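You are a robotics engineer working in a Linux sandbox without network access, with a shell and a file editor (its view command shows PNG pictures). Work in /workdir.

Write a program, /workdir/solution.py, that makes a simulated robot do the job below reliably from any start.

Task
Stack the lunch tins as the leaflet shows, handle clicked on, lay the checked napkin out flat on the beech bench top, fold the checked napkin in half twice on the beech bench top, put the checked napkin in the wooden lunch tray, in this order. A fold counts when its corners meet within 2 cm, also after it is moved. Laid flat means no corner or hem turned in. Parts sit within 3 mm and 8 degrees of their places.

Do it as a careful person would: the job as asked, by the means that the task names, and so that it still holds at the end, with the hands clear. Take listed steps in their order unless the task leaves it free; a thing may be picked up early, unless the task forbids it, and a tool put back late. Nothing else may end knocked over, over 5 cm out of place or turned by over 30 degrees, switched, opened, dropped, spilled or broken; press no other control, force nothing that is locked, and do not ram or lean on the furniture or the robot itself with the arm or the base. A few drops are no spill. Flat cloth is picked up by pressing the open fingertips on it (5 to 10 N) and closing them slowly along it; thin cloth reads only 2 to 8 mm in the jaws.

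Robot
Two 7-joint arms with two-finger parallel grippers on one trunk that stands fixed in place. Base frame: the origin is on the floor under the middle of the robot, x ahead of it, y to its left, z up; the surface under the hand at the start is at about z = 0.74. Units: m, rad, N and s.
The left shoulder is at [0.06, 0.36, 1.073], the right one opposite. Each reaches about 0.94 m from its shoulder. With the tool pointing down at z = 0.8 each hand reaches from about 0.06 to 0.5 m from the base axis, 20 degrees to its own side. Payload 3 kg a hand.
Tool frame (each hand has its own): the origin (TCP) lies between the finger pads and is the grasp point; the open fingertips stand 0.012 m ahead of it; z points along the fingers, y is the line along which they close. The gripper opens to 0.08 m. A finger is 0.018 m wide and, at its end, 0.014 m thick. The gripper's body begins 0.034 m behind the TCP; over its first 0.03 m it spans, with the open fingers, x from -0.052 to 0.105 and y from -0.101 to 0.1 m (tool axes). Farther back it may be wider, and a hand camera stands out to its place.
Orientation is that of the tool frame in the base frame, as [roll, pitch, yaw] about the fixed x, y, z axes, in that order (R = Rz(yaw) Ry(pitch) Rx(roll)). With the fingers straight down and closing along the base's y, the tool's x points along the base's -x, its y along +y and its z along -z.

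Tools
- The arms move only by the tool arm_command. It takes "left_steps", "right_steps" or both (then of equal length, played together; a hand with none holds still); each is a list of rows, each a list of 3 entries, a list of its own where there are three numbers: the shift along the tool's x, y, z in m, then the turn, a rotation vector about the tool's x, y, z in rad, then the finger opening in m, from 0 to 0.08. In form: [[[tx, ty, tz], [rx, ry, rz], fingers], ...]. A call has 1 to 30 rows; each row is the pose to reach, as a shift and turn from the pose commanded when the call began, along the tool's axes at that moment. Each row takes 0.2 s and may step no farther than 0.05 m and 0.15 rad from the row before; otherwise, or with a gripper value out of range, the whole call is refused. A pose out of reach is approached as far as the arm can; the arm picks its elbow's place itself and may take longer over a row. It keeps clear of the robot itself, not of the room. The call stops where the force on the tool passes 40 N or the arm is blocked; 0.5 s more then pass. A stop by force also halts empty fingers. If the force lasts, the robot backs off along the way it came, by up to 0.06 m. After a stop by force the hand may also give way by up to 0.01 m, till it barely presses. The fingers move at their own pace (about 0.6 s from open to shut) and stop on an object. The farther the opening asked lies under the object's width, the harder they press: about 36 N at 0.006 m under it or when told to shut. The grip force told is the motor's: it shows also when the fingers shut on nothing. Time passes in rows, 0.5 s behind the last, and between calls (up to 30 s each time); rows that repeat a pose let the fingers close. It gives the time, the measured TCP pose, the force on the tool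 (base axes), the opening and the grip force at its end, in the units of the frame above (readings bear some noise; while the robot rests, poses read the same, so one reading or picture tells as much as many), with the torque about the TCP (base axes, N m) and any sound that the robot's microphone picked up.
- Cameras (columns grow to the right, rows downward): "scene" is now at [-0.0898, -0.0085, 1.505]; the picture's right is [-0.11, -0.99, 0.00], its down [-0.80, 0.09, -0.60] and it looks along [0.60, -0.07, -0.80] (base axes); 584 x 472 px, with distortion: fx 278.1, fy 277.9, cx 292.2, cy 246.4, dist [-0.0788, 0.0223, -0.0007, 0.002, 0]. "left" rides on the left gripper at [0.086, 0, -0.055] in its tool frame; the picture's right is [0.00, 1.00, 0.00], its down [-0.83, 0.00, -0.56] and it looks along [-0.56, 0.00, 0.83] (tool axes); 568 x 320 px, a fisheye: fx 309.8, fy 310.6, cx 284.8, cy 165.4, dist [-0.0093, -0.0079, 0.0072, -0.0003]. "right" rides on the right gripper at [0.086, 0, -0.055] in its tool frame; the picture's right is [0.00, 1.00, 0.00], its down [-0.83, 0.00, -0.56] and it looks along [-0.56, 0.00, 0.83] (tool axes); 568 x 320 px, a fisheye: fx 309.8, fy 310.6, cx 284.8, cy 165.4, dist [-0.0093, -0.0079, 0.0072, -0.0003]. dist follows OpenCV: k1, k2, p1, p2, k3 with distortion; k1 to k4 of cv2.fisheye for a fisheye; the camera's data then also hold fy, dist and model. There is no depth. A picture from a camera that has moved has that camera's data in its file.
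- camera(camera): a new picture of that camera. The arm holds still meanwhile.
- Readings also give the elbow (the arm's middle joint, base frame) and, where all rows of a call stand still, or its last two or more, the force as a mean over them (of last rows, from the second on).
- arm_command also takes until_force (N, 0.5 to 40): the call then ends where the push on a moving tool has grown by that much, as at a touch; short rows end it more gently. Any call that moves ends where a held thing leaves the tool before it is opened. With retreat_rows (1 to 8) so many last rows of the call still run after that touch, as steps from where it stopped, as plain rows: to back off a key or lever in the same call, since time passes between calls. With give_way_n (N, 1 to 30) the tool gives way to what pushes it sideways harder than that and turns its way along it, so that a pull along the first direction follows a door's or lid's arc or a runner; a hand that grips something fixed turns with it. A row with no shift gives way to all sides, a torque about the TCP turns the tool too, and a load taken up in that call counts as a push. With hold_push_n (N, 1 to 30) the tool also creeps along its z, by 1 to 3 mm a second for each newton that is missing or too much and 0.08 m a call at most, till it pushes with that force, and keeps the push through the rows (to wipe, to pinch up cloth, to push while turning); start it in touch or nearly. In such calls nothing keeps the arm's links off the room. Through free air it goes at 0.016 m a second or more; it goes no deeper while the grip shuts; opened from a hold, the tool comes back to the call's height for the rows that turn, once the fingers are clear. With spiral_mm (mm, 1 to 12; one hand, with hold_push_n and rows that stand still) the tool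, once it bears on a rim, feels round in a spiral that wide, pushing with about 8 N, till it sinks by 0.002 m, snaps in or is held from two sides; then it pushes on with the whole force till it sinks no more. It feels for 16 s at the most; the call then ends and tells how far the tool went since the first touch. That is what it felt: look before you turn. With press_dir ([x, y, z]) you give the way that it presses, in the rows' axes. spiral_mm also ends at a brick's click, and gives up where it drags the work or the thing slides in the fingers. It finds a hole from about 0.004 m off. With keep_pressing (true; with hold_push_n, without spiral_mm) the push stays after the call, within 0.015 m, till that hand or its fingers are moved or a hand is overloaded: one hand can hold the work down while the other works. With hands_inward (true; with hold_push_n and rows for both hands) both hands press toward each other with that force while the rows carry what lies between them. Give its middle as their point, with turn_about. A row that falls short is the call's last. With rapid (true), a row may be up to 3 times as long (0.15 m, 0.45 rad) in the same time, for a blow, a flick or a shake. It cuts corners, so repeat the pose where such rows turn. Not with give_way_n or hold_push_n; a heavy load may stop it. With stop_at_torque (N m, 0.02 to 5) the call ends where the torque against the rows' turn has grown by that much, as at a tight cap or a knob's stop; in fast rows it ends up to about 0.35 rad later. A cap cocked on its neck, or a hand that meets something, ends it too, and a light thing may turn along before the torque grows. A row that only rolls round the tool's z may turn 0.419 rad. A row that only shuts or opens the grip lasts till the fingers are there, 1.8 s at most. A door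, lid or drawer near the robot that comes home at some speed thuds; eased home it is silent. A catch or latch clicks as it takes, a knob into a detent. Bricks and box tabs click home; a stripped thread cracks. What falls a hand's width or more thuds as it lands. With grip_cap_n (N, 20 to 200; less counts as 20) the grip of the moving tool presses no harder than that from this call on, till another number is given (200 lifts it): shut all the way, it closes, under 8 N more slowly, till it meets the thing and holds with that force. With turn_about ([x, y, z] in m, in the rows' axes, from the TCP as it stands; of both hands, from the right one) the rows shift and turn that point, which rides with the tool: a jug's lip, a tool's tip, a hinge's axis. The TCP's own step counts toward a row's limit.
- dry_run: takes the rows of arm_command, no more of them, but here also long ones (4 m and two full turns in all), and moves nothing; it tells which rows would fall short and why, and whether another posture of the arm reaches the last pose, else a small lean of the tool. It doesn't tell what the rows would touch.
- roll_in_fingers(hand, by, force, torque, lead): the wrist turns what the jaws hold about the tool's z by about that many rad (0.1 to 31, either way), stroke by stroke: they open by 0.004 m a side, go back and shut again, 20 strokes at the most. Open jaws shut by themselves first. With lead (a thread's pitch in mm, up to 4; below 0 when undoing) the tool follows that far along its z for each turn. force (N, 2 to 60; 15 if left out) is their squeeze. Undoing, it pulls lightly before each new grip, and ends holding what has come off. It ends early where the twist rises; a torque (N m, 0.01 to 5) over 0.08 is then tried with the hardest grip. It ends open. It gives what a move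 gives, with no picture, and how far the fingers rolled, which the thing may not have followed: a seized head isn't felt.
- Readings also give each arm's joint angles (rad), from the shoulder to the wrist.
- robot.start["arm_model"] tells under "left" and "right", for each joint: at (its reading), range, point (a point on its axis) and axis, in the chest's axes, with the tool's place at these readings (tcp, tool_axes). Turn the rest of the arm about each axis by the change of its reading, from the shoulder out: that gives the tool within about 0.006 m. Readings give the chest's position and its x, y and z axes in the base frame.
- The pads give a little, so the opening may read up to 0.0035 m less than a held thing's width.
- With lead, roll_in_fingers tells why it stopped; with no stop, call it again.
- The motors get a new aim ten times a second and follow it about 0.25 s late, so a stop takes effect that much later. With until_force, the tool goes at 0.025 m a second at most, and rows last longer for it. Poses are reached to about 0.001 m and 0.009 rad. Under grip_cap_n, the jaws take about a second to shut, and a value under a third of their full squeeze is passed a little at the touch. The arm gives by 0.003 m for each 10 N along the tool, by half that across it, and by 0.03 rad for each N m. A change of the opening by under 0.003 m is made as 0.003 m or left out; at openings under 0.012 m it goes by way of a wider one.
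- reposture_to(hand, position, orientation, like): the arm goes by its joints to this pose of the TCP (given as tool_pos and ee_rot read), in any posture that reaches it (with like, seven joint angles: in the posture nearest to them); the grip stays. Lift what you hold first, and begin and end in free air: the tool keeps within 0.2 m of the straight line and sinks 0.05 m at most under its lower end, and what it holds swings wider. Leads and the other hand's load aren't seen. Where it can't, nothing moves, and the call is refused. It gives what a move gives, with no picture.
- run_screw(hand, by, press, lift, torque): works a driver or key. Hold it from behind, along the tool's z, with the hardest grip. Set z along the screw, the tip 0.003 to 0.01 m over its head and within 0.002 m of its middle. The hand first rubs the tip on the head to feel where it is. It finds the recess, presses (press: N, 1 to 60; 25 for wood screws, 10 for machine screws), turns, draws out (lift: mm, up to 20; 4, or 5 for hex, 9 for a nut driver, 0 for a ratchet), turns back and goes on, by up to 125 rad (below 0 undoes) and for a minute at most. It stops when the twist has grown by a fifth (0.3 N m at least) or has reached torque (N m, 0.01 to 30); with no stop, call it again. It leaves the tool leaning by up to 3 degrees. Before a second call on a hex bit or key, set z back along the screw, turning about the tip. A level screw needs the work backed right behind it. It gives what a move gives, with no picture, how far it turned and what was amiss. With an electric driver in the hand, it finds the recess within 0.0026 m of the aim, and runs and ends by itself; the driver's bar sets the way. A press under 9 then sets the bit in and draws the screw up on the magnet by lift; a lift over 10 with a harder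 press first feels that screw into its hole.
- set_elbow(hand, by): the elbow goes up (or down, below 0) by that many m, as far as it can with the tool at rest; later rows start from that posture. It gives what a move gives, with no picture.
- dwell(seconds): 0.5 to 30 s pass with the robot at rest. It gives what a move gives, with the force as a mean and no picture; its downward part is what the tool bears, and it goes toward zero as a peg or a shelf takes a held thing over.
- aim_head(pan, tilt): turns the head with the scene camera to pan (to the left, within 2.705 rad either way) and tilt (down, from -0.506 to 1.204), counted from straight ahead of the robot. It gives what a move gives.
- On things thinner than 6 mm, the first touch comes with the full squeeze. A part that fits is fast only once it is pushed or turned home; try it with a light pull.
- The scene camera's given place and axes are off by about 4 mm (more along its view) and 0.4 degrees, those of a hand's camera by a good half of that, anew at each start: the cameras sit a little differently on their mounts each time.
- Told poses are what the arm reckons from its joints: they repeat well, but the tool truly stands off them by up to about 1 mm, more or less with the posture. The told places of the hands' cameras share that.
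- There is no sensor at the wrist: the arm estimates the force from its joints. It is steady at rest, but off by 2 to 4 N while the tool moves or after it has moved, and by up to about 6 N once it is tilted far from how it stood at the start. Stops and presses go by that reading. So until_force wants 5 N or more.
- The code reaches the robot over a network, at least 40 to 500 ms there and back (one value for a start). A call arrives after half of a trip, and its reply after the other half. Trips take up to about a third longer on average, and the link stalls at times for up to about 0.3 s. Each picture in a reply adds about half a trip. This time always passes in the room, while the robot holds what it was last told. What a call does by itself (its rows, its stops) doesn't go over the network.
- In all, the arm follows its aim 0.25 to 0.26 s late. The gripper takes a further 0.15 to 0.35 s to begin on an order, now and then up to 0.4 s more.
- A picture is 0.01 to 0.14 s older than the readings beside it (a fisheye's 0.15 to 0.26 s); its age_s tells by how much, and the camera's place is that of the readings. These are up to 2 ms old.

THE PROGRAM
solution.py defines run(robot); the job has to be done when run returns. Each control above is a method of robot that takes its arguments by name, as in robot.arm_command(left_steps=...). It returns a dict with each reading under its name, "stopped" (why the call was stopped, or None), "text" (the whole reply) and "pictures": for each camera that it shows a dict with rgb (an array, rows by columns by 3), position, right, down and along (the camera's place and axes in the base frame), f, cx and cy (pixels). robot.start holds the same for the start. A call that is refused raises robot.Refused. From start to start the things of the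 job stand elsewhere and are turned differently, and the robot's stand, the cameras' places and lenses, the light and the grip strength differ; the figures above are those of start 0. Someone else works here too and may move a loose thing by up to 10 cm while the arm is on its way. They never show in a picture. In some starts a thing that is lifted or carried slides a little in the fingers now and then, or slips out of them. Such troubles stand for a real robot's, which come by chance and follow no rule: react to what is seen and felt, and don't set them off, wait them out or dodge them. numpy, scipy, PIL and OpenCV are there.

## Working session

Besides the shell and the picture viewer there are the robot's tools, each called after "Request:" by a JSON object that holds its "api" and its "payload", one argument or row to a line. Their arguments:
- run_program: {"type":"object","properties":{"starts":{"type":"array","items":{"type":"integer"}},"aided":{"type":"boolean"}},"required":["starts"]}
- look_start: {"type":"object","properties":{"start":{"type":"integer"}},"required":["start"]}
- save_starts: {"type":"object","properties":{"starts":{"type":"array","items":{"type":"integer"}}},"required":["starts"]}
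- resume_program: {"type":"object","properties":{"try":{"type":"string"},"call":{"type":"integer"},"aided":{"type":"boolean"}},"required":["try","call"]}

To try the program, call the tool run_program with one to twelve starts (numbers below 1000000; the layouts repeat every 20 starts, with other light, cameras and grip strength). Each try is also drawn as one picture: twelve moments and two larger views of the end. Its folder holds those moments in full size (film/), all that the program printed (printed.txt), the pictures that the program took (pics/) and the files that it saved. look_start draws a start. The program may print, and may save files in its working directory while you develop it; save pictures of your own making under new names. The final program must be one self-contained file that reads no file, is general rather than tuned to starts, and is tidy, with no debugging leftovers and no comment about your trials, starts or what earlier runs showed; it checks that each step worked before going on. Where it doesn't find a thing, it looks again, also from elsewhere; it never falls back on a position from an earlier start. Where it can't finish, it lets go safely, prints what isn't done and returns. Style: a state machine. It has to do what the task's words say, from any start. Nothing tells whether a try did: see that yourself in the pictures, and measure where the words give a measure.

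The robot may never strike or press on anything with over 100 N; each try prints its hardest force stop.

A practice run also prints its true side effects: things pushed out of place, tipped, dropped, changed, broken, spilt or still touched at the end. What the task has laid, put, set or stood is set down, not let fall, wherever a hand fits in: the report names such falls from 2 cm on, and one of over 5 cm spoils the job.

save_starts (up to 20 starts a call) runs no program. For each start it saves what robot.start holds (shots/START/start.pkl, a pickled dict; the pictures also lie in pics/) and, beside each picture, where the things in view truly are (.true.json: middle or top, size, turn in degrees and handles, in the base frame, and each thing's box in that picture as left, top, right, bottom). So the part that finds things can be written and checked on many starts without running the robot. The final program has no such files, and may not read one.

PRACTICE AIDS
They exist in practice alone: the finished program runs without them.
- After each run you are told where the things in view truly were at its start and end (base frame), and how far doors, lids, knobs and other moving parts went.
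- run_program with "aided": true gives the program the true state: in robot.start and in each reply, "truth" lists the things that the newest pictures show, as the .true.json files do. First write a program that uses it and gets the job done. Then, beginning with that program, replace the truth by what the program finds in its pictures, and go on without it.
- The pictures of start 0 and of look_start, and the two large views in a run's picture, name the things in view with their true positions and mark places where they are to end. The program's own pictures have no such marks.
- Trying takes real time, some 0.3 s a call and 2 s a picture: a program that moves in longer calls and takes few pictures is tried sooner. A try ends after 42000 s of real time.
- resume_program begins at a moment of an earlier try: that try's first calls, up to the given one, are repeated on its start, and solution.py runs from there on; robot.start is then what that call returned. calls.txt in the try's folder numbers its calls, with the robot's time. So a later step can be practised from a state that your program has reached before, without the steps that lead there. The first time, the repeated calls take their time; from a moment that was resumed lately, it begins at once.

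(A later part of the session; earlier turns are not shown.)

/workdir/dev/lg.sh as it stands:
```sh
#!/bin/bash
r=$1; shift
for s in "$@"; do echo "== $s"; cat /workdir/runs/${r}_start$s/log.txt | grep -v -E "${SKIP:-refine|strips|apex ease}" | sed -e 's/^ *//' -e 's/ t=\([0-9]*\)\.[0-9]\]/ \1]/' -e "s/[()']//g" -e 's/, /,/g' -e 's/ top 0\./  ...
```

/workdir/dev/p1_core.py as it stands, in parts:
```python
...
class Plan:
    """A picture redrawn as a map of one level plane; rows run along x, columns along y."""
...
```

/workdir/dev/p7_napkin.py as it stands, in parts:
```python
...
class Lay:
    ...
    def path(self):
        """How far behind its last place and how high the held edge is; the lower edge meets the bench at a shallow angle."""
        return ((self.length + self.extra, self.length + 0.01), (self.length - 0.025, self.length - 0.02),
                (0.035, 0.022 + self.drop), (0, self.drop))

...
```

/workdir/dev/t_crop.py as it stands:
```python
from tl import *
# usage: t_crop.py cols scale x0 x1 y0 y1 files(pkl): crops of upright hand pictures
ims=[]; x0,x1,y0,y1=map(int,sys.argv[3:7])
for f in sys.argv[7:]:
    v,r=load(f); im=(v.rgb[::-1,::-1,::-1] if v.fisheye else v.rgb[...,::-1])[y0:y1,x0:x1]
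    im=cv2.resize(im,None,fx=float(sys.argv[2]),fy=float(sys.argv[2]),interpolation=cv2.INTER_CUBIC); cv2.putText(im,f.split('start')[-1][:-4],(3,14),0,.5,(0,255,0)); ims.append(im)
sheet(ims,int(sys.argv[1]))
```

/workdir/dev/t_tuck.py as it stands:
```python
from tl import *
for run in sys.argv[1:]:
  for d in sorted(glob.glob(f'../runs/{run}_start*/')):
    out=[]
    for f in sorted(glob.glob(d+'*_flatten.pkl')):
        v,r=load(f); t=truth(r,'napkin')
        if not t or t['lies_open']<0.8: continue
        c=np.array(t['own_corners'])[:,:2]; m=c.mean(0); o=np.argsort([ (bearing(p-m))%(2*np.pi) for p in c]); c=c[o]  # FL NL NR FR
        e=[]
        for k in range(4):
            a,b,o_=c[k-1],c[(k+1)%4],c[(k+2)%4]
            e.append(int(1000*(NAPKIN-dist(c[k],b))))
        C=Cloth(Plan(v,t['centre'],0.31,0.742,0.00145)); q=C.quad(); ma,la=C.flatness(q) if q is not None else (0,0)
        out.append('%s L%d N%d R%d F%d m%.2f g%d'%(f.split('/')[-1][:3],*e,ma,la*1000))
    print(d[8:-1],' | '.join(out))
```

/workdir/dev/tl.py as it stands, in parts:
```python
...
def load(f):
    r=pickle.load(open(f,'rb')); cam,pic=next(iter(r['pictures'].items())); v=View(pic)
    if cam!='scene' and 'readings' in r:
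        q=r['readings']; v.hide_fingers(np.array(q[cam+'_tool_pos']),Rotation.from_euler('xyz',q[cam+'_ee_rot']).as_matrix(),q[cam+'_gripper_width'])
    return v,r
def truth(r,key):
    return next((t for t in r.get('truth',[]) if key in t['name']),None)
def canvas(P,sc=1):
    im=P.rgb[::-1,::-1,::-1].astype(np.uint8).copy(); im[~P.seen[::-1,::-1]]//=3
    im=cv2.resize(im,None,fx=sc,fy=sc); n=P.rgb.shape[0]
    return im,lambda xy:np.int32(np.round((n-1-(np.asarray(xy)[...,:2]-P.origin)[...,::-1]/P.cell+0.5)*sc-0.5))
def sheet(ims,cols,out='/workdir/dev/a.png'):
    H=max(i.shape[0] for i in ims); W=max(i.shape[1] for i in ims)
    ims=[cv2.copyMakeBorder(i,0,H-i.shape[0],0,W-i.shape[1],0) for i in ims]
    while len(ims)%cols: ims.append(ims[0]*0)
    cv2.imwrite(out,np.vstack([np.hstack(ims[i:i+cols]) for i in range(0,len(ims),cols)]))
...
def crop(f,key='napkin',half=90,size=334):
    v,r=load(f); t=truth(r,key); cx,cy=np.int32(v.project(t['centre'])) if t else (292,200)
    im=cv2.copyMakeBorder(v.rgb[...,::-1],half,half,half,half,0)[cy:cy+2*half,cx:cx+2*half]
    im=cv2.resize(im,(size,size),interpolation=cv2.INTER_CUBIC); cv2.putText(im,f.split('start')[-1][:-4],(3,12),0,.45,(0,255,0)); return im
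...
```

Request:
{"api": "run_program", "payload": {
  "starts": [146,150,144,148,154,152,143,145,141,149,147,159],
  "aided": true
}}

```text
start 146: the program ran to its end; ended at 237 s after 121 calls; force stops 2, the hardest at 49 N; side effects: lunch napkin is still touched; picture: runs/058_start146/film.png
truly, at the start (base frame, m): green lunch carrier middle [0.408, 0.323, 0.831], turned -96.0 degrees; yellow enamel tin middle [0.402, 0.488, 0.774], turned -96.0 degrees; red enamel tin middle [0.531, 0.474, 0.774], turned -96.0 degrees; white enamel lid middle [0.537, 0.308, 0.767], turned -96.0 degrees; wooden carrier handle middle [0.626, 0.456, 0.76], turned -96.0 degrees; checked napkin middle [0.54, 0.019, 0.77], its own corners [[0.574, 0.001, 0.741], [0.527, -0.106, 0.741], [0.601, 0.015, 0.786], [0.466, 0.156, 0.768]], 20% lying open; beech bench top top [0.68, 0.02, 0.74], turned -90.0 degrees; lunch tray top [0.461, -0.256, 0.745], turned -106.0 degrees; wooden lunch tray middle [0.461, -0.256, 0.755], turned -106.0 degrees; brown prep board middle [0.487, 0.396, 0.746], turned -96.0 degrees; oblong dish middle [0.71, -0.41, 0.75], turned -90.0 degrees; olive soap middle [0.79, -0.41, 0.754], turned -90.0 degrees
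truly, at the end (base frame, m): green lunch carrier middle [0.408, 0.323, 0.831], turned -96.0 degrees; white enamel lid middle [0.537, 0.308, 0.767], turned -96.0 degrees; checked napkin middle [0.558, -0.05, 0.742], its own corners [[0.369, -0.102, 0.741], [0.372, -0.098, 0.741], [0.639, 0.123, 0.753], [0.646, 0.114, 0.741]], 49% lying open; beech bench top top [0.68, 0.02, 0.74], turned -90.0 degrees; lunch tray top [0.477, -0.441, 0.745], turned -90.0 degrees; wooden lunch tray middle [0.477, -0.441, 0.755], turned -90.0 degrees; oblong dish middle [0.71, -0.41, 0.75], turned -90.0 degrees; olive soap middle [0.79, -0.41, 0.754], turned -90.0 degrees; lunch tins leaflet middle [0.938, 0.317, 0.873], turned -89.0 degrees; wooden urn handle middle [0.45, -0.057, 0.357], turned -90.0 degrees
flatten: a hand fell short
time limit

start 150: the program ran to its end; ended at 180 s after 85 calls; force stops 0; side effects: none; picture: runs/058_start150/film.png
truly, at the start (base frame, m): green lunch carrier middle [0.339, 0.278, 0.831], turned -87.0 degrees; yellow enamel tin middle [0.305, 0.441, 0.774], turned -87.0 degrees; red enamel tin middle [0.435, 0.448, 0.774], turned -87.0 degrees; white enamel lid middle [0.468, 0.285, 0.767], turned -87.0 degrees; wooden carrier handle middle [0.554, 0.426, 0.76], turned -92.0 degrees; checked napkin middle [0.44, -0.031, 0.77], its own corners [[0.474, -0.049, 0.741], [0.427, -0.156, 0.741], [0.501, -0.035, 0.786], [0.366, 0.106, 0.768]], 20% lying open; beech bench top top [0.58, -0.03, 0.74], turned -90.0 degrees; lunch tray top [0.359, -0.342, 0.745], turned -98.0 degrees; brown prep board middle [0.404, 0.364, 0.746], turned -87.0 degrees; lunch tins leaflet middle [0.776, 0.318, 0.873], turned -79.0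 degrees; oblong dish middle [0.61, -0.46, 0.75], turned -90.0 degrees; wooden lunch tray middle [0.359, -0.342, 0.755], turned -98.0 degrees; olive soap middle [0.69, -0.46, 0.754], turned -90.0 degrees
truly, at the end (base frame, m): green lunch carrier middle [0.339, 0.278, 0.831], turned -87.0 degrees; yellow enamel tin middle [0.305, 0.441, 0.774], turned -87.0 degrees; red enamel tin middle [0.435, 0.448, 0.774], turned -87.0 degrees; white enamel lid middle [0.468, 0.285, 0.767], turned -87.0 degrees; wooden carrier handle middle [0.554, 0.426, 0.76], turned -92.0 degrees; checked napkin middle [0.556, -0.041, 0.743], its own corners [[0.647, 0.041, 0.753], [0.642, 0.034, 0.749], [0.636, 0.037, 0.741], [0.618, 0.046, 0.741]], 26% lying open; beech bench top top [0.58, -0.03, 0.74], turned -90.0 degrees; lunch tray top [0.389, -0.48, 0.745], turned -90.0 degrees; brown prep board middle [0.404, 0.364, 0.746], turned -87.0 degrees; lunch tins leaflet middle [0.776, 0.318, 0.873], turned -79.0 degrees

start 144: the program ran to its end; ended at 198 s after 104 calls; force stops 1, the hardest at 61 N; side effects: none; picture: runs/058_start144/film.png
truly, at the start (base frame, m): green lunch carrier middle [0.425, 0.158, 0.831], turned -90.0 degrees; yellow enamel tin middle [0.4, 0.322, 0.774], turned -90.0 degrees; red enamel tin middle [0.53, 0.322, 0.774], turned -90.0 degrees; white enamel lid middle [0.555, 0.158, 0.767], turned -90.0 degrees; wooden carrier handle middle [0.675, 0.389, 0.749], turned 89.0 degrees; checked napkin middle [0.54, -0.131, 0.77], its own corners [[0.574, -0.149, 0.741], [0.527, -0.256, 0.741], [0.601, -0.135, 0.786], [0.466, 0.006, 0.768]], 20% lying open; beech bench top top [0.68, -0.13, 0.74], turned -90.0 degrees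; lunch tray top [0.456, -0.398, 0.745], turned -103.0 degrees; brown prep board middle [0.495, 0.24, 0.746], turned -90.0 degrees; wooden lunch tray middle [0.456, -0.398, 0.755], turned -103.0 degrees; lunch tins leaflet middle [0.898, 0.227, 0.873], turned -99.0 degrees
truly, at the end (base frame, m): green lunch carrier middle [0.425, 0.158, 0.831], turned -90.0 degrees; yellow enamel tin middle [0.4, 0.322, 0.774], turned -90.0 degrees; red enamel tin middle [0.53, 0.322, 0.774], turned -90.0 degrees; white enamel lid middle [0.555, 0.158, 0.767], turned -90.0 degrees; wooden carrier handle middle [0.675, 0.389, 0.749], turned 89.0 degrees; checked napkin middle [0.528, -0.136, 0.748], its own corners [[0.57, -0.015, 0.741], [0.581, -0.034, 0.743], [0.645, -0.122, 0.743], [0.594, -0.136, 0.741]], 28% lying open; beech bench top top [0.68, -0.13, 0.74], turned -90.0 degrees; lunch tray top [0.46, -0.585, 0.745], turned -90.0 degrees; brown prep board middle [0.495, 0.24, 0.746], turned -90.0 degrees
fold_twice: the fold is not neat

start 148: the program ran to its end; ended at 240 s after 107 calls; force stops 0; side effects: none; picture: runs/058_start148/film.png
truly, at the start (base frame, m): green lunch carrier middle [0.478, 0.193, 0.831], turned -96.0 degrees; yellow enamel tin middle [0.47, 0.358, 0.774], turned -96.0 degrees; red enamel tin middle [0.599, 0.345, 0.774], turned -96.0 degrees; white enamel lid middle [0.607, 0.18, 0.767], turned -96.0 degrees; wooden carrier handle middle [0.695, 0.329, 0.76], turned -96.0 degrees; checked napkin middle [0.59, -0.131, 0.77], its own corners [[0.624, -0.149, 0.741], [0.577, -0.256, 0.741], [0.651, -0.135, 0.786], [0.516, 0.006, 0.768]], 20% lying open; beech bench top top [0.73, -0.13, 0.74], turned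 -90.0 degrees; lunch tray top [0.497, -0.469, 0.745], turned -92.0 degrees; wooden lunch tray middle [0.497, -0.469, 0.755], turned -92.0 degrees; brown prep board middle [0.556, 0.267, 0.746], turned -96.0 degrees; lunch tins leaflet middle [0.958, 0.166, 0.873], turned -90.0 degrees; oblong dish middle [0.76, -0.56, 0.75], turned -90.0 degrees
truly, at the end (base frame, m): green lunch carrier middle [0.478, 0.193, 0.831], turned -96.0 degrees; yellow enamel tin middle [0.47, 0.358, 0.774], turned -96.0 degrees; red enamel tin middle [0.599, 0.345, 0.774], turned -96.0 degrees; white enamel lid middle [0.607, 0.18, 0.767], turned -96.0 degrees; wooden carrier handle middle [0.695, 0.329, 0.76], turned -96.0 degrees; checked napkin middle [0.611, -0.216, 0.741], its own corners [[0.801, -0.369, 0.748], [0.458, -0.399, 0.741], [0.418, -0.058, 0.748], [0.762, -0.031, 0.741]], 97% lying open; beech bench top top [0.73, -0.13, 0.74], turned -90.0 degrees; lunch tray top [0.514, -0.593, 0.745], turned -90.0 degrees; lunch tins leaflet middle [0.958, 0.166, 0.873], turned -90.0 degrees; brown prep board middle [0.556, 0.267, 0.746], turned -96.0 degrees
time limit

start 154: the program ran to its end; ended at 235 s after 128 calls; force stops 2, the hardest at 68 N; side effects: lunch napkin is still touched; picture: runs/058_start154/film.png
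truly, at the start (base frame, m): green lunch carrier middle [0.425, 0.258, 0.831], turned -90.0 degrees; yellow enamel tin middle [0.4, 0.422, 0.774], turned -90.0 degrees; red enamel tin middle [0.53, 0.422, 0.774], turned -90.0 degrees; white enamel lid middle [0.555, 0.258, 0.767], turned -90.0 degrees; wooden carrier handle middle [0.654, 0.326, 0.76], turned 104.0 degrees; checked napkin middle [0.54, -0.031, 0.77], its own corners [[0.574, -0.049, 0.741], [0.527, -0.156, 0.741], [0.601, -0.035, 0.786], [0.466, 0.106, 0.768]], 20% lying open; beech bench top top [0.68, -0.03, 0.74], turned -90.0 degrees; lunch tray top [0.459, -0.387, 0.745], turned -98.0 degrees; wooden lunch tray middle [0.459, -0.387, 0.755], turned -98.0 degrees; brown prep board middle [0.495, 0.34, 0.746], turned -90.0 degrees; oblong dish middle [0.71, -0.46, 0.75], turned -90.0 degrees; olive soap middle [0.79, -0.46, 0.754], turned -90.0 degrees; lunch tins leaflet middle [0.899, 0.214, 0.873], turned -87.0 degrees
truly, at the end (base frame, m): green lunch carrier middle [0.425, 0.258, 0.831], turned -90.0 degrees; yellow enamel tin middle [0.4, 0.422, 0.774], turned -90.0 degrees; red enamel tin middle [0.53, 0.422, 0.774], turned -90.0 degrees; white enamel lid middle [0.555, 0.258, 0.767], turned -90.0 degrees; wooden carrier handle middle [0.654, 0.326, 0.76], turned 104.0 degrees; checked napkin middle [0.551, -0.205, 0.766], its own corners [[0.735, -0.322, 0.741], [0.479, -0.34, 0.92], [0.34, -0.08, 0.741], [0.681, -0.004, 0.754]], 83% lying open; beech bench top top [0.68, -0.03, 0.74], turned -90.0 degrees; lunch tray top [0.466, -0.498, 0.745], turned -90.0 degrees; wooden lunch tray middle [0.466, -0.498, 0.755], turned -90.0 degrees; oblong dish middle [0.71, -0.46, 0.75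], turned -90.0 degrees; brown prep board middle [0.495, 0.34, 0.746], turned -90.0 degrees; olive soap middle [0.79, -0.46, 0.754], turned -90.0 degrees
time limit

start 152: the program ran to its end; ended at 236 s after 116 calls; force stops 0; side effects: none; picture: runs/058_start152/film.png
truly, at the start (base frame, m): green lunch carrier middle [0.491, 0.247, 0.831], turned -89.0 degrees; yellow enamel tin middle [0.462, 0.41, 0.774], turned -89.0 degrees; red enamel tin middle [0.592, 0.413, 0.774], turned -89.0 degrees; white enamel lid middle [0.621, 0.25, 0.767], turned -89.0 degrees; wooden carrier handle middle [0.689, 0.409, 0.76], turned -89.0 degrees; checked napkin middle [0.591, -0.078, 0.768], its own corners [[0.624, -0.098, 0.74], [0.57, -0.19, 0.741], [0.64, -0.076, 0.782], [0.575, 0.037, 0.774]], 16% lying open; beech bench top top [0.73, -0.08, 0.74], turned -90.0 degrees; lunch tray top [0.531, -0.352, 0.745], turned -64.0 degrees; wooden lunch tray middle [0.531, -0.352, 0.755], turned -64.0 degrees; brown prep board middle [0.559, 0.33, 0.746], turned -89.0 degrees; lunch tins leaflet middle [0.866, 0.293, 0.873], turned -85.0 degrees
truly, at the end (base frame, m): green lunch carrier middle [0.491, 0.247, 0.831], turned -89.0 degrees; yellow enamel tin middle [0.462, 0.41, 0.774], turned -89.0 degrees; red enamel tin middle [0.592, 0.413, 0.774], turned -89.0 degrees; white enamel lid middle [0.621, 0.25, 0.767], turned -89.0 degrees; checked napkin middle [0.602, -0.154, 0.741], its own corners [[0.776, -0.326, 0.746], [0.429, -0.332, 0.741], [0.424, 0.022, 0.745], [0.757, 0.015, 0.741]], 98% lying open; beech bench top top [0.73, -0.08, 0.74], turned -90.0 degrees; lunch tray top [0.513, -0.54, 0.745], turned -90.0 degrees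; oblong dish middle [0.76, -0.51, 0.75], turned -90.0 degrees; olive soap middle [0.84, -0.51, 0.754], turned -90.0 degrees; lunch tins leaflet middle [0.866, 0.293, 0.873], turned -85.0 degrees; wooden lunch tray middle [0.513, -0.54, 0.755], turned -90.0 degrees; brown prep board middle [0.559, 0.33, 0.746], turned -89.0 degrees
time limit

start 143: the program ran to its end; ended at 177 s after 88 calls; force stops 0; side effects: none; picture: runs/058_start143/film.png
truly, at the start (base frame, m): green lunch carrier middle [0.406, 0.277, 0.831], turned -100.0 degrees; yellow enamel tin middle [0.41, 0.442, 0.774], turned -100.0 degrees; red enamel tin middle [0.538, 0.42, 0.774], turned -100.0 degrees; white enamel lid middle [0.534, 0.254, 0.767], turned -100.0 degrees; wooden carrier handle middle [0.632, 0.397, 0.76], turned -100.0 degrees; checked napkin middle [0.54, -0.031, 0.77], its own corners [[0.574, -0.049, 0.741], [0.527, -0.156, 0.741], [0.601, -0.035, 0.786], [0.466, 0.106, 0.768]], 20% lying open; beech bench top top [0.68, -0.03, 0.74], turned -90.0 degrees; lunch tray top [0.459, -0.394, 0.745], turned -98.0 degrees; brown prep board middle [0.489, 0.345, 0.746], turned -100.0 degrees; wooden lunch tray middle [0.459, -0.394, 0.755], turned -98.0 degrees; oblong dish middle [0.71, -0.46, 0.75], turned -90.0 degrees; olive soap middle [0.79, -0.46, 0.754], turned -90.0 degrees; lunch tins leaflet middle [0.916, 0.236, 0.873], turned -101.0 degrees
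truly, at the end (base frame, m): green lunch carrier middle [0.406, 0.277, 0.831], turned -100.0 degrees; yellow enamel tin middle [0.41, 0.442, 0.774], turned -100.0 degrees; red enamel tin middle [0.538, 0.42, 0.774], turned -100.0 degrees; white enamel lid middle [0.534, 0.254, 0.767], turned -100.0 degrees; wooden carrier handle middle [0.632, 0.397, 0.76], turned -100.0 degrees; checked napkin middle [0.533, -0.053, 0.746], its own corners [[0.592, 0.05, 0.745], [0.603, 0.04, 0.754], [0.621, 0.009, 0.742], [0.618, 0.023, 0.741]], 26% lying open; beech bench top top [0.68, -0.03, 0.74], turned -90.0 degrees; lunch tray top [0.461, -0.486, 0.745], turned -90.0 degrees; brown prep board middle [0.489, 0.345, 0.746], turned -100.0 degrees
fold_twice: the fold is not neat

start 145: the program ran to its end; ended at 239 s after 105 calls; force stops 0; side effects: none; picture: runs/058_start145/film.png
truly, at the start (base frame, m): green lunch carrier middle [0.426, 0.211, 0.831], turned -89.0 degrees; yellow enamel tin middle [0.399, 0.375, 0.774], turned -89.0 degrees; red enamel tin middle [0.529, 0.377, 0.774], turned -89.0 degrees; white enamel lid middle [0.556, 0.213, 0.767], turned -89.0 degrees; wooden carrier handle middle [0.647, 0.412, 0.76], turned -82.0 degrees; checked napkin middle [0.54, -0.081, 0.77], its own corners [[0.574, -0.099, 0.741], [0.527, -0.206, 0.741], [0.601, -0.085, 0.786], [0.466, 0.056, 0.768]], 20% lying open; beech bench top top [0.68, -0.08, 0.74], turned -90.0 degrees; lunch tray top [0.482, -0.365, 0.745], turned -80.0 degrees; wooden lunch tray middle [0.482, -0.365, 0.755], turned -80.0 degrees; lunch tins leaflet middle [0.9, 0.24, 0.873], turned -95.0 degrees; brown prep board middle [0.495, 0.294, 0.746], turned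 -89.0 degrees
truly, at the end (base frame, m): green lunch carrier middle [0.426, 0.211, 0.831], turned -89.0 degrees; yellow enamel tin middle [0.399, 0.375, 0.774], turned -89.0 degrees; red enamel tin middle [0.529, 0.377, 0.774], turned -89.0 degrees; white enamel lid middle [0.556, 0.213, 0.767], turned -89.0 degrees; wooden carrier handle middle [0.647, 0.412, 0.76], turned -82.0 degrees; checked napkin middle [0.558, -0.1, 0.743], its own corners [[0.597, 0.01, 0.741], [0.602, -0.004, 0.741], [0.625, 0.001, 0.746], [0.622, -0.005, 0.741]], 27% lying open; beech bench top top [0.68, -0.08, 0.74], turned -90.0 degrees; lunch tray top [0.461, -0.544, 0.745], turned -90.0 degrees; brown prep board middle [0.495, 0.294, 0.746], turned -89.0 degrees
time limit

start 141: the program ran to its end; ended at 208 s after 106 calls; force stops 0; side effects: none; picture: runs/058_start141/film.png
truly, at the start (base frame, m): green lunch carrier middle [0.41, 0.26, 0.831], turned -91.0 degrees; yellow enamel tin middle [0.387, 0.424, 0.774], turned -91.0 degrees; red enamel tin middle [0.517, 0.422, 0.774], turned -91.0 degrees; white enamel lid middle [0.54, 0.258, 0.767], turned -91.0 degrees; wooden carrier handle middle [0.614, 0.414, 0.76], turned -91.0 degrees; checked napkin middle [0.54, -0.031, 0.77], its own corners [[0.574, -0.049, 0.741], [0.527, -0.156, 0.741], [0.601, -0.035, 0.786], [0.466, 0.106, 0.768]], 20% lying open; beech bench top top [0.68, -0.03, 0.74], turned -90.0 degrees; lunch tray top [0.461, -0.307, 0.745], turned -91.0 degrees; brown prep board middle [0.481, 0.341, 0.746], turned -91.0 degrees; lunch tins leaflet middle [0.884, 0.343, 0.873], turned -85.0 degrees; wooden lunch tray middle [0.461, -0.307, 0.755], turned -91.0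 degrees
truly, at the end (base frame, m): green lunch carrier middle [0.41, 0.26, 0.831], turned -91.0 degrees; yellow enamel tin middle [0.387, 0.424, 0.774], turned -91.0 degrees; red enamel tin middle [0.517, 0.422, 0.774], turned -91.0 degrees; white enamel lid middle [0.54, 0.258, 0.767], turned -91.0 degrees; wooden carrier handle middle [0.614, 0.414, 0.76], turned -91.0 degrees; checked napkin middle [0.503, -0.042, 0.742], its own corners [[0.58, 0.051, 0.743], [0.573, 0.05, 0.741], [0.566, 0.053, 0.741], [0.58, 0.051, 0.744]], 26% lying open; beech bench top top [0.68, -0.03, 0.74], turned -90.0 degrees; lunch tray top [0.454, -0.491, 0.745], turned -90.0 degrees; brown prep board middle [0.481, 0.341, 0.746], turned -91.0 degrees

start 149: the program ran to its end; ended at 237 s after 118 calls; force stops 1, the hardest at 50 N; side effects: lunch napkin is still touched; picture: runs/058_start149/film.png
truly, at the start (base frame, m): green lunch carrier middle [0.504, 0.162, 0.831], turned -74.0 degrees; yellow enamel tin middle [0.435, 0.313, 0.774], turned -74.0 degrees; red enamel tin middle [0.559, 0.349, 0.774], turned -74.0 degrees; white enamel lid middle [0.629, 0.199, 0.767], turned -74.0 degrees; wooden carrier handle middle [0.654, 0.37, 0.76], turned -74.0 degrees; checked napkin middle [0.59, -0.131, 0.77], its own corners [[0.624, -0.149, 0.741], [0.577, -0.256, 0.741], [0.651, -0.135, 0.786], [0.516, 0.006, 0.768]], 20% lying open; beech bench top top [0.73, -0.13, 0.74], turned -90.0 degrees; lunch tray top [0.511, -0.401, 0.745], turned -96.0 degrees; brown prep board middle [0.549, 0.261, 0.746], turned -74.0 degrees; wooden lunch tray middle [0.511, -0.401, 0.755], turned -96.0 degrees
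truly, at the end (base frame, m): green lunch carrier middle [0.504, 0.162, 0.831], turned -74.0 degrees; yellow enamel tin middle [0.435, 0.313, 0.774], turned -74.0 degrees; red enamel tin middle [0.559, 0.349, 0.774], turned -74.0 degrees; white enamel lid middle [0.629, 0.199, 0.767], turned -74.0 degrees; checked napkin middle [0.542, -0.108, 0.748], its own corners [[0.553, 0.012, 0.741], [0.635, -0.039, 0.751], [0.604, -0.024, 0.741], [0.536, -0.008, 0.741]], 28% lying open; beech bench top top [0.73, -0.13, 0.74], turned -90.0 degrees; lunch tray top [0.517, -0.586, 0.745], turned -90.0 degrees; brown prep board middle [0.549, 0.261, 0.746], turned -74.0 degrees; wooden lunch tray middle [0.517, -0.586, 0.755], turned -90.0 degrees; wooden urn handle middle [0.5, -0.207, 0.357], turned -90.0 degrees; wooden urn handle middle [0.5, -0.132, 0.357], turned -90.0 degrees; brass tap key middle [0.5, -0.043, 0.367], turned -90.0 degrees
time limit

start 147: the program ran to its end; ended at 238 s after 119 calls; force stops 0; side effects: none; picture: runs/058_start147/film.png
truly, at the start (base frame, m): green lunch carrier middle [0.422, 0.166, 0.831], turned -94.0 degrees; yellow enamel tin middle [0.407, 0.331, 0.774], turned -94.0 degrees; red enamel tin middle [0.537, 0.323, 0.774], turned -94.0 degrees; white enamel lid middle [0.551, 0.158, 0.767], turned -94.0 degrees; wooden carrier handle middle [0.648, 0.299, 0.76], turned -94.0 degrees; checked napkin middle [0.54, -0.131, 0.77], its own corners [[0.574, -0.149, 0.741], [0.527, -0.256, 0.741], [0.601, -0.135, 0.786], [0.466, 0.006, 0.768]], 20% lying open; beech bench top top [0.68, -0.13, 0.74], turned -90.0 degrees; lunch tray top [0.44, -0.491, 0.745], turned -82.0 degrees; brown prep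 board middle [0.497, 0.243, 0.746], turned -94.0 degrees; wooden lunch tray middle [0.44, -0.491, 0.755], turned -82.0 degrees; oblong dish middle [0.71, -0.56, 0.75], turned -90.0 degrees; olive soap middle [0.79, -0.56, 0.754], turned -90.0 degrees
truly, at the end (base frame, m): green lunch carrier middle [0.422, 0.166, 0.831], turned -94.0 degrees; yellow enamel tin middle [0.407, 0.331, 0.774], turned -94.0 degrees; red enamel tin middle [0.537, 0.323, 0.774], turned -94.0 degrees; white enamel lid middle [0.551, 0.158, 0.767], turned -94.0 degrees; wooden carrier handle middle [0.648, 0.299, 0.76], turned -94.0 degrees; checked napkin middle [0.566, -0.201, 0.741], its own corners [[0.717, -0.01, 0.741], [0.38, -0.057, 0.741], [0.407, -0.387, 0.749], [0.751, -0.353, 0.741]], 97% lying open; beech bench top top [0.68, -0.13, 0.74], turned -90.0 degrees; lunch tray top [0.46, -0.587, 0.745], turned -90.0 degrees; olive soap middle [0.79, -0.56, 0.754], turned -90.0 degrees; oblong dish middle [0.71, -0.56, 0.75], turned -90.0 degrees; lunch tins leaflet middle [0.949, 0.153, 0.873], turned -92.0 degrees; brown prep board middle [0.497, 0.243, 0.746], turned -94.0 degrees; wooden lunch tray middle [0.46, -0.587, 0.755], turned -90.0 degrees
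time limit

start 159: the program ran to its end; ended at 238 s after 117 calls; force stops 0; side effects: lunch napkin is still touched; picture: runs/058_start159/film.png
truly, at the start (base frame, m): green lunch carrier middle [0.45, 0.27, 0.831], turned -77.0 degrees; yellow enamel tin middle [0.39, 0.425, 0.774], turned -77.0 degrees; red enamel tin middle [0.517, 0.453, 0.774], turned -77.0 degrees; white enamel lid middle [0.577, 0.299, 0.767], turned -77.0 degrees; wooden carrier handle middle [0.613, 0.468, 0.76], turned -77.0 degrees; checked napkin middle [0.54, -0.031, 0.77], its own corners [[0.574, -0.049, 0.741], [0.527, -0.156, 0.741], [0.601, -0.035, 0.786], [0.466, 0.106, 0.768]], 20% lying open; beech bench top top [0.68, -0.03, 0.74], turned -90.0 degrees; lunch tray top [0.467, -0.34, 0.745], turned -109.0 degrees; wooden lunch tray middle [0.467, -0.34, 0.755], turned -109.0 degrees; brown prep board middle [0.501, 0.366, 0.746], turned -77.0 degrees; oblong dish middle [0.71, -0.46, 0.75], turned -90.0 degrees; lunch tins leaflet middle [0.952, 0.266, 0.873], turned -87.0 degrees
truly, at the end (base frame, m): green lunch carrier middle [0.45, 0.27, 0.831], turned -77.0 degrees; yellow enamel tin middle [0.39, 0.425, 0.774], turned -77.0 degrees; red enamel tin middle [0.517, 0.453, 0.774], turned -77.0 degrees; white enamel lid middle [0.577, 0.299, 0.767], turned -77.0 degrees; wooden carrier handle middle [0.613, 0.468, 0.76], turned -77.0 degrees; checked napkin middle [0.304, -0.121, 0.944], its own corners [[0.303, -0.297, 0.773], [0.308, 0.042, 0.782], [0.303, 0.056, 1.076], [0.309, -0.272, 1.093]], 8% lying open; beech bench top top [0.68, -0.03, 0.74], turned -90.0 degrees; lunch tray top [0.469, -0.495, 0.745], turned -90.0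 degrees; wooden lunch tray middle [0.469, -0.495, 0.755], turned -90.0 degrees
time limit
```

```bash
cd /workdir/dev; python3 t_tuck.py 058; for s in 146 150 144 148 154 152 143 145 141 149 147 159; do W=150 ./lg.sh 058 $s | awk '/^==/{print} /## fold_once/{f=1} f' | grep -v -E "^(plan|unwind|tray|##|flat)|close_look|locate|on_border" | sed -e 's/ open 0\.[0-9]*//' -e 's/\^[0-9]* //' -e 's/\[\[.*\]\]//' | tr '\n' '|' | cut -c1-900; echo; done
```

```text
058_start141 051 L0 N10 R76 F11 m0.09 g12 | 069 L3 N0 R-1 F0 m0.96 g6
058_start143 051 L3 N6 R25 F-2 m0.63 g10
058_start144 051 L-2 N11 R102 F44 m0.07 g39 | 069 L0 N1 R2 F0 m0.95 g8
058_start145 051 L6 N18 R5 F1 m0.84 g19 | 070 L1 N10 R8 F2 m0.82 g11
058_start146 051 L0 N12 R63 F5 m0.13 g9 | 074 L12 N15 R60 F20 m0.13 g16 | 091 L29 N13 R61 F18 m0.12 g18 | 110 L13 N15 R6 F3 m0.92 g11
058_start147 081 L8 N12 R45 F5 m0.26 g11 | 100 L0 N71 R96 F8 m-0.11 g53 | 118 L11 N20 R6 F7 m0.38 g12
058_start148 051 L9 N21 R6 F0 m0.80 g16 | 069 L3 N9 R10 F11 m0.34 g16 | 088 L8 N22 R6 F0 m0.57 g18 | 106 L6 N8 R7 F11 m0.48 g14
058_start149 051 L6 N23 R69 F3 m0.12 g10 | 070 L0 N11 R42 F4 m0.22 g9 | 087 L20 N19 R8 F-2 m0.89 g11
058_start150 051 L12 N17 R6 F0 m0.91 g10
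058_start152 100 L10 N23 R-2 F1 m0.14 g15
058_start154 051 L0 N9 R82 F13 m0.08 g15 | 067 L13 N5 R78 F19 m0.06 g22 | 083 L13 N13 R76 F18 m0.11 g20 | 100 L11 N12 R71 F18 m0.13 g20 | 119 L3 N4 R69 F11 m0.07 g7
058_start159 051 L3 N22 R12 F-2 m0.80 g17 | 069 L1 N40 R38 F13 m0.16 g12 | 087 L68 N9 R69 F3 m0.12 g14 | 105 L93 N17 R47 F20 m0.06 g24
== 146|border [-1,0,0,3]|[117 t=230] press [l,2.0,13.5,10,r,2.0,12.8,11]|lifted [2.0,2.0]|[120 234] hung  P9,20|

== 150|border [-5,-4,-3,-2]|[58 t=126] press [l,2.2,13.2,11,r,2.2,13.6,10]|lifted [2.2,1.9]|[61 130] hung  P20,27|[66 143] folded  P6,10|folded [-5,0,1,1] 1.008 0.9694 0.0066|border [1,2,1,2]|hem left -4|variant full|[73 t=159] press [l,3.0,15.3,2,r,3.0,15.2,18]|[74 158] spy  P5,9|jaws [3.0,3.0] left|lifted [2.6,3.0]|[76 160] spy  P5,9|[78 164] hung  S47|[85 179] folded  S31|folded [2,0,1,3] 1.0302 0.9757 0.0053|

== 144|border [-1,1,-2,0]|[76 t=142] press [l,2.1,14.4,10,r,2.2,14.2,12]|lifted [2.1,2.1]|[79 147] hung  P3,11|[85 160] folded  P5,7|folded [-4,-1,6,4] 1.0165 0.9776 0.0058|border [1,1,1,0]|hem left -3|variant full|[92 t=179] press [l,3.8,16.2,8,r,3.5,15.6,18]|[93 178] spy  P7,9|jaws [3.8,3.5] left|lifted [2.1,3.5]|[95 180] spy  P7,12|[97 184] hung  P23,47|[104 197] folded  P22,52|folded [18,11,28,5] 1.1343 0.179 0.0244|TROUBLE the fold is not neat []|

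== 148|

== 154|

== 152|

== 143|border [-4,-2,4,3]|[58 t=116] press [l,2.2,13.8,9,r,2.1,13.7,10]|lifted [2.1,2.1]|[61 121] hung  P14,31|[66 133] folded  P3,6|folded [-5,0,3,3] 1.0151 0.9693 0.0091|border [0,1,1,2]|hem left -3|variant hybrid|[73 t=148] press [l,24.4,16.0,3,r,1.9,15.4,15]|[74 148] spy  P4,8|[76 151] spy  P4,9|jaws [2.7,1.9] left|lifted [2.7,1.9]|[79 155] spy  P8,13|[81 159] hung  S65|[88 176] folded  S50|folded [7,-8,-8,30] 1.0563 -0.0663 0.0152|TROUBLE the fold is not neat []|

== 145|border [-3,-3,-1,1]|[77 t=177] press [l,2.0,14.0,9,r,2.0,13.5,11]|lifted [2.0,2.0]|[80 182] hung  P10,16|[85 195] folded  P8,10|folded [-4,0,5,3] 1.0146 0.9555 0.0096|border [3,2,0,1]|hem left -1|variant hybrid|[92 t=212] press [l,24.2,16.1,2,r,3.2,15.3,17]|[93 212] spy  P8,8|[95 215] spy  P8,8|jaws [3.0,3.2] left|lifted [3.0,3.2]|[98 221] spy  P17,20|[100 226] hung  S51|

== 141|border [3,5,2,6]|[76 t=151] press [l,1.9,12.8,9,r,1.9,13.0,9]|lifted [1.9,1.9]|[79 154] hung  P5,6|[84 165] folded  P2,4|folded [-3,1,5,1] 1.0181 0.979 0.0054|border [0,0,0,3]|hem left -4|variant hybrid|[91 t=180] press [l,24.0,15.4,4,r,3.0,14.7,17]|[92 180] spy  P3,3|[94 182] spy  P2,3|jaws [3.5,3.0] left|lifted [3.5,3.0]|[97 187] spy  P0,2|[99 190] hung  S27|[106 208] folded  S14|folded [2,1,3,5] 1.0428 0.9713 0.0059|

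== 149|border [4,5,3,4]|[94 t=187] press [l,2.0,14.4,10,r,2.0,13.8,11]|lifted [2.0,2.0]|[97 192] hung  P8,32|[102 205] folded  P4,10|folded [-2,0,4,0] 1.0126 0.9746 0.0054|border [0,0,1,1]|hem left -4|variant hybrid|[109 t=220] press [l,25.3,16.7,3,r,2.5,15.3,18]|[110 220] spy  P4,9|[112 224] spy  P4,9|jaws [2.0,2.5] left|lifted [2.0,2.5]|[115 229] spy  P7,19|[117 233] hung  S115|

== 147|

== 159|
```

```bash
cd /workdir/dev; R=../runs/058_start; python3 t_crop.py 4 0.95 80 490 0 250 ${R}150/074_spy.pkl ${R}150/076_spy.pkl ${R}144/093_spy.pkl ${R}144/095_spy.pkl ${R}143/074_spy.pkl ${R}143/076_spy.pkl ${R}143/079_spy.pkl ${R}143/070_on_border.pkl ${R}145/093_spy.pkl ${R}145/095_spy.pkl ${R}145/098_spy.pkl ${R}145/089_on_border.pkl ${R}141/092_spy.pkl ${R}141/094_spy.pkl ${R}141/097_spy.pkl ${R}141/088_on_border.pkl ${R}149/110_spy.pkl ${R}149/112_spy.pkl ${R}149/115_spy.pkl 2>&1 | tail -1; ls ${R}143/*.pkl ${R}145/*.pkl ${R}141/*.pkl| grep -E "border|hung" | cut -c13- | tr '\n' ' '
```

```text
FileNotFoundError: [Errno 2] No such file or directory: '../runs/058_start143/070_on_border.pkl'
start141/034_hung.pkl start141/046_hung.pkl start141/064_hung.pkl start141/071_on_border.pkl start141/072_on_border.pkl start141/079_hung.pkl start141/086_on_border.pkl start141/087_on_border.pkl start141/099_hung.pkl start143/034_hung.pkl start143/046_hung.pkl start143/053_on_border.pkl start143/054_on_border.pkl start143/061_hung.pkl start143/068_on_border.pkl start143/069_on_border.pkl start143/081_hung.pkl start145/034_hung.pkl start145/046_hung.pkl start145/064_hung.pkl start145/072_on_border.pkl start145/073_on_border.pkl start145/080_hung.pkl start145/087_on_border.pkl start145/088_on_border.pkl start145/100_hung.pkl 
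```

```bash
cd /workdir/dev; R=../runs/058_start; python3 t_crop.py 4 0.95 80 490 0 250 ${R}150/074_spy.pkl ${R}150/076_spy.pkl ${R}144/093_spy.pkl ${R}144/095_spy.pkl ${R}143/068_on_border.pkl ${R}143/074_spy.pkl ${R}143/076_spy.pkl ${R}143/079_spy.pkl ${R}145/087_on_border.pkl ${R}145/093_spy.pkl ${R}145/095_spy.pkl ${R}145/098_spy.pkl ${R}141/086_on_border.pkl ${R}141/092_spy.pkl ${R}141/094_spy.pkl ${R}141/097_spy.pkl ${R}149/104_on_border.pkl ${R}149/110_spy.pkl ${R}149/112_spy.pkl ${R}149/115_spy.pkl 2>&1 | tail -1; for s in 141 144 146 154 149 150 145 148 143; do ./lg.sh 058 $s | grep -E "^==|^\[(46|51) "; done
```

```text
== 141
[46 91] hung open 0.13 top 1.111 [[799,-299,68],[813,-244,350],[822,77,346],[834,25,7]] P287,321
[51 101] flatten open 0.93 ^765 [[678,-285,0],[403,-273,0],[403,68,0],[755,47,5]]
== 144
[46 84] hung open 0.16 top 1.110 [[790,-352,70],[803,-295,349],[734,16,348],[748,-41,1]] P285,318
[51 94] flatten open 0.94 ^768 [[641,-324,0],[411,-420,0],[329,-90,2],[676,-19,4]]
== 146
[46 90] hung open 0.14 top 1.112 [[807,-300,68],[811,-238,350],[823,78,349],[864,23,4]] P288,316
[51 100] flatten open 0.93 ^773 [[684,-278,0],[396,-256,0],[407,83,4],[758,61,3]]
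== 154
[46 85] hung open 0.13 top 1.109 [[788,-349,65],[793,-288,349],[805,36,336],[813,-20,5]] P290,324
[51 95] flatten open 0.95 ^765 [[650,-322,0],[381,-326,0],[382,16,3],[734,6,3]]
== 149
[46 92] hung open 0.14 top 1.112 [[828,-396,72],[835,-332,348],[817,-20,339],[821,-54,17]] P283,312
[51 104] flatten open 0.91 ^765 [[707,-397,0],[425,-404,0],[387,-78,16],[731,-49,6]]
== 150
[46 100] hung open 0.10 top 1.100 [[860,-285,33],[774,-271,350],[826,40,344],[837,35,18]] P315,321
[51 112] flatten open 0.96 ^753 [[699,-276,0],[359,-217,0],[404,114,7],[741,74,3]]
== 145
[46 104] hung open 0.11 top 1.107 [[855,-305,42],[853,-261,351],[785,55,333],[794,31,16]] P312,318
[51 115] flatten open 0.98 ^753 [[790,-305,0],[448,-363,0],[376,-37,6],[713,37,6]]
== 148
[46 100] hung open 0.10 top 1.107 [[842,-372,34],[824,-337,352],[784,-24,350],[784,-30,15]] P315,320
[51 114] flatten open 0.97 ^754 [[756,-375,0],[411,-399,0],[375,-70,13],[715,-25,4]]
== 143
[46 90] hung open 0.13 top 1.115 [[888,-246,72],[850,-180,347],[761,130,333],[778,78,15]] P285,322
[51 102] flatten open 0.96 ^761 [[767,-266,0],[447,-332,0],[365,4,5],[704,83,5]]
```

View /workdir/dev/a.png

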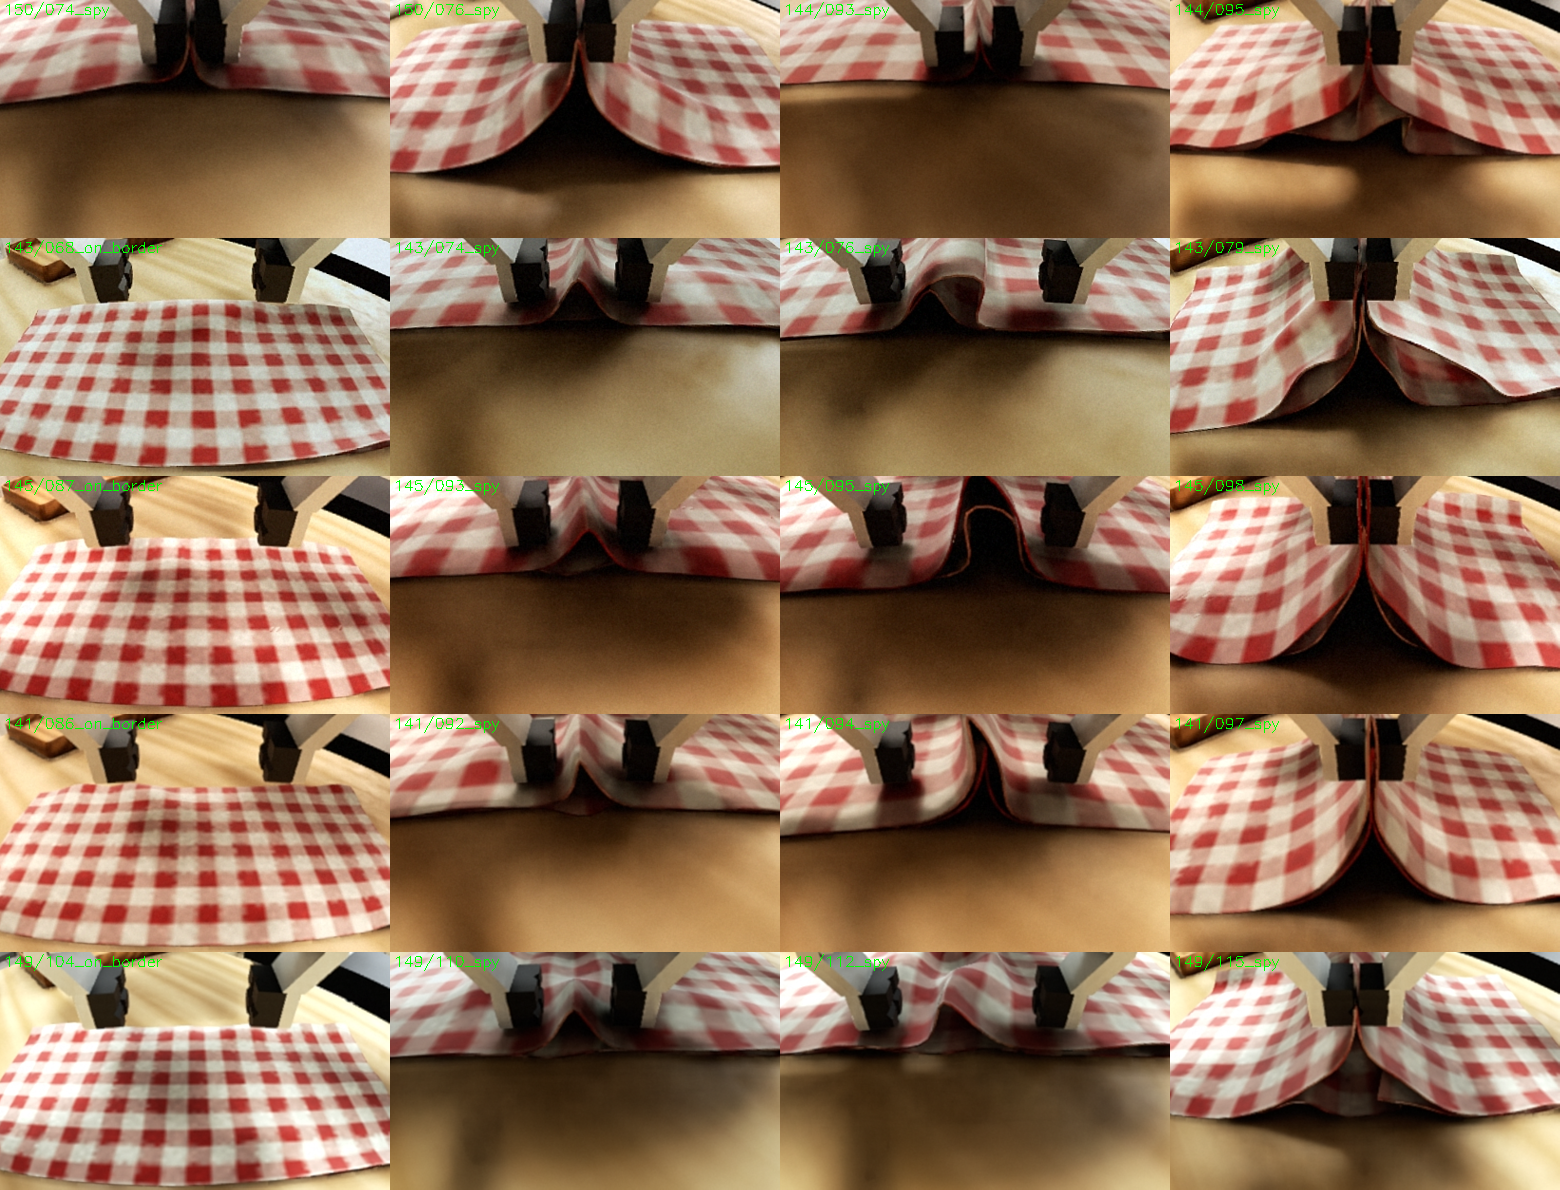

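```bash
cd /workdir/dev; R=../runs/058_start; cat > t_hang.py <<'E'
from tl import *
ims=[]
for s in sys.argv[1:]:
    d='../runs/058_start%s/'%s
    ims.append(crop(d+'046_hung.pkl',half=95,size=390))
for s in sys.argv[1:]:
    v,r=load('../runs/058_start%s/051_flatten.pkl'%s); t=truth(r,'napkin')
    P=Plan(v,t['centre'],0.235,0.742,0.47/389); im,px=canvas(P)
    for p in t['own_corners']: cv2.circle(im,px(p),3,(0,255,0),-1)
    ims.append(im[:390,:390])
for s in sys.argv[1:]:
    v,r=load('../runs/058_start%s/039_take_apex.pkl'%s if os.path.exists('../runs/058_start%s/039_take_apex.pkl'%s) else sorted(glob.glob('../runs/058_start%s/*_take_apex.pkl'%s))[0]); t=truth(r,'napkin')
    P=Plan(v,t['centre'],0.27,0.742,0.54/389); im,px=canvas(P)
    for p in t['own_corners']: cv2.circle(im,px(p),3,(0,255,0),-1)
    ims.append(im[:390,:390])
sheet(ims,len(sys.argv)-1)
E
python3 t_hang.py 141 146 154 145
```

```text
(no output)
```

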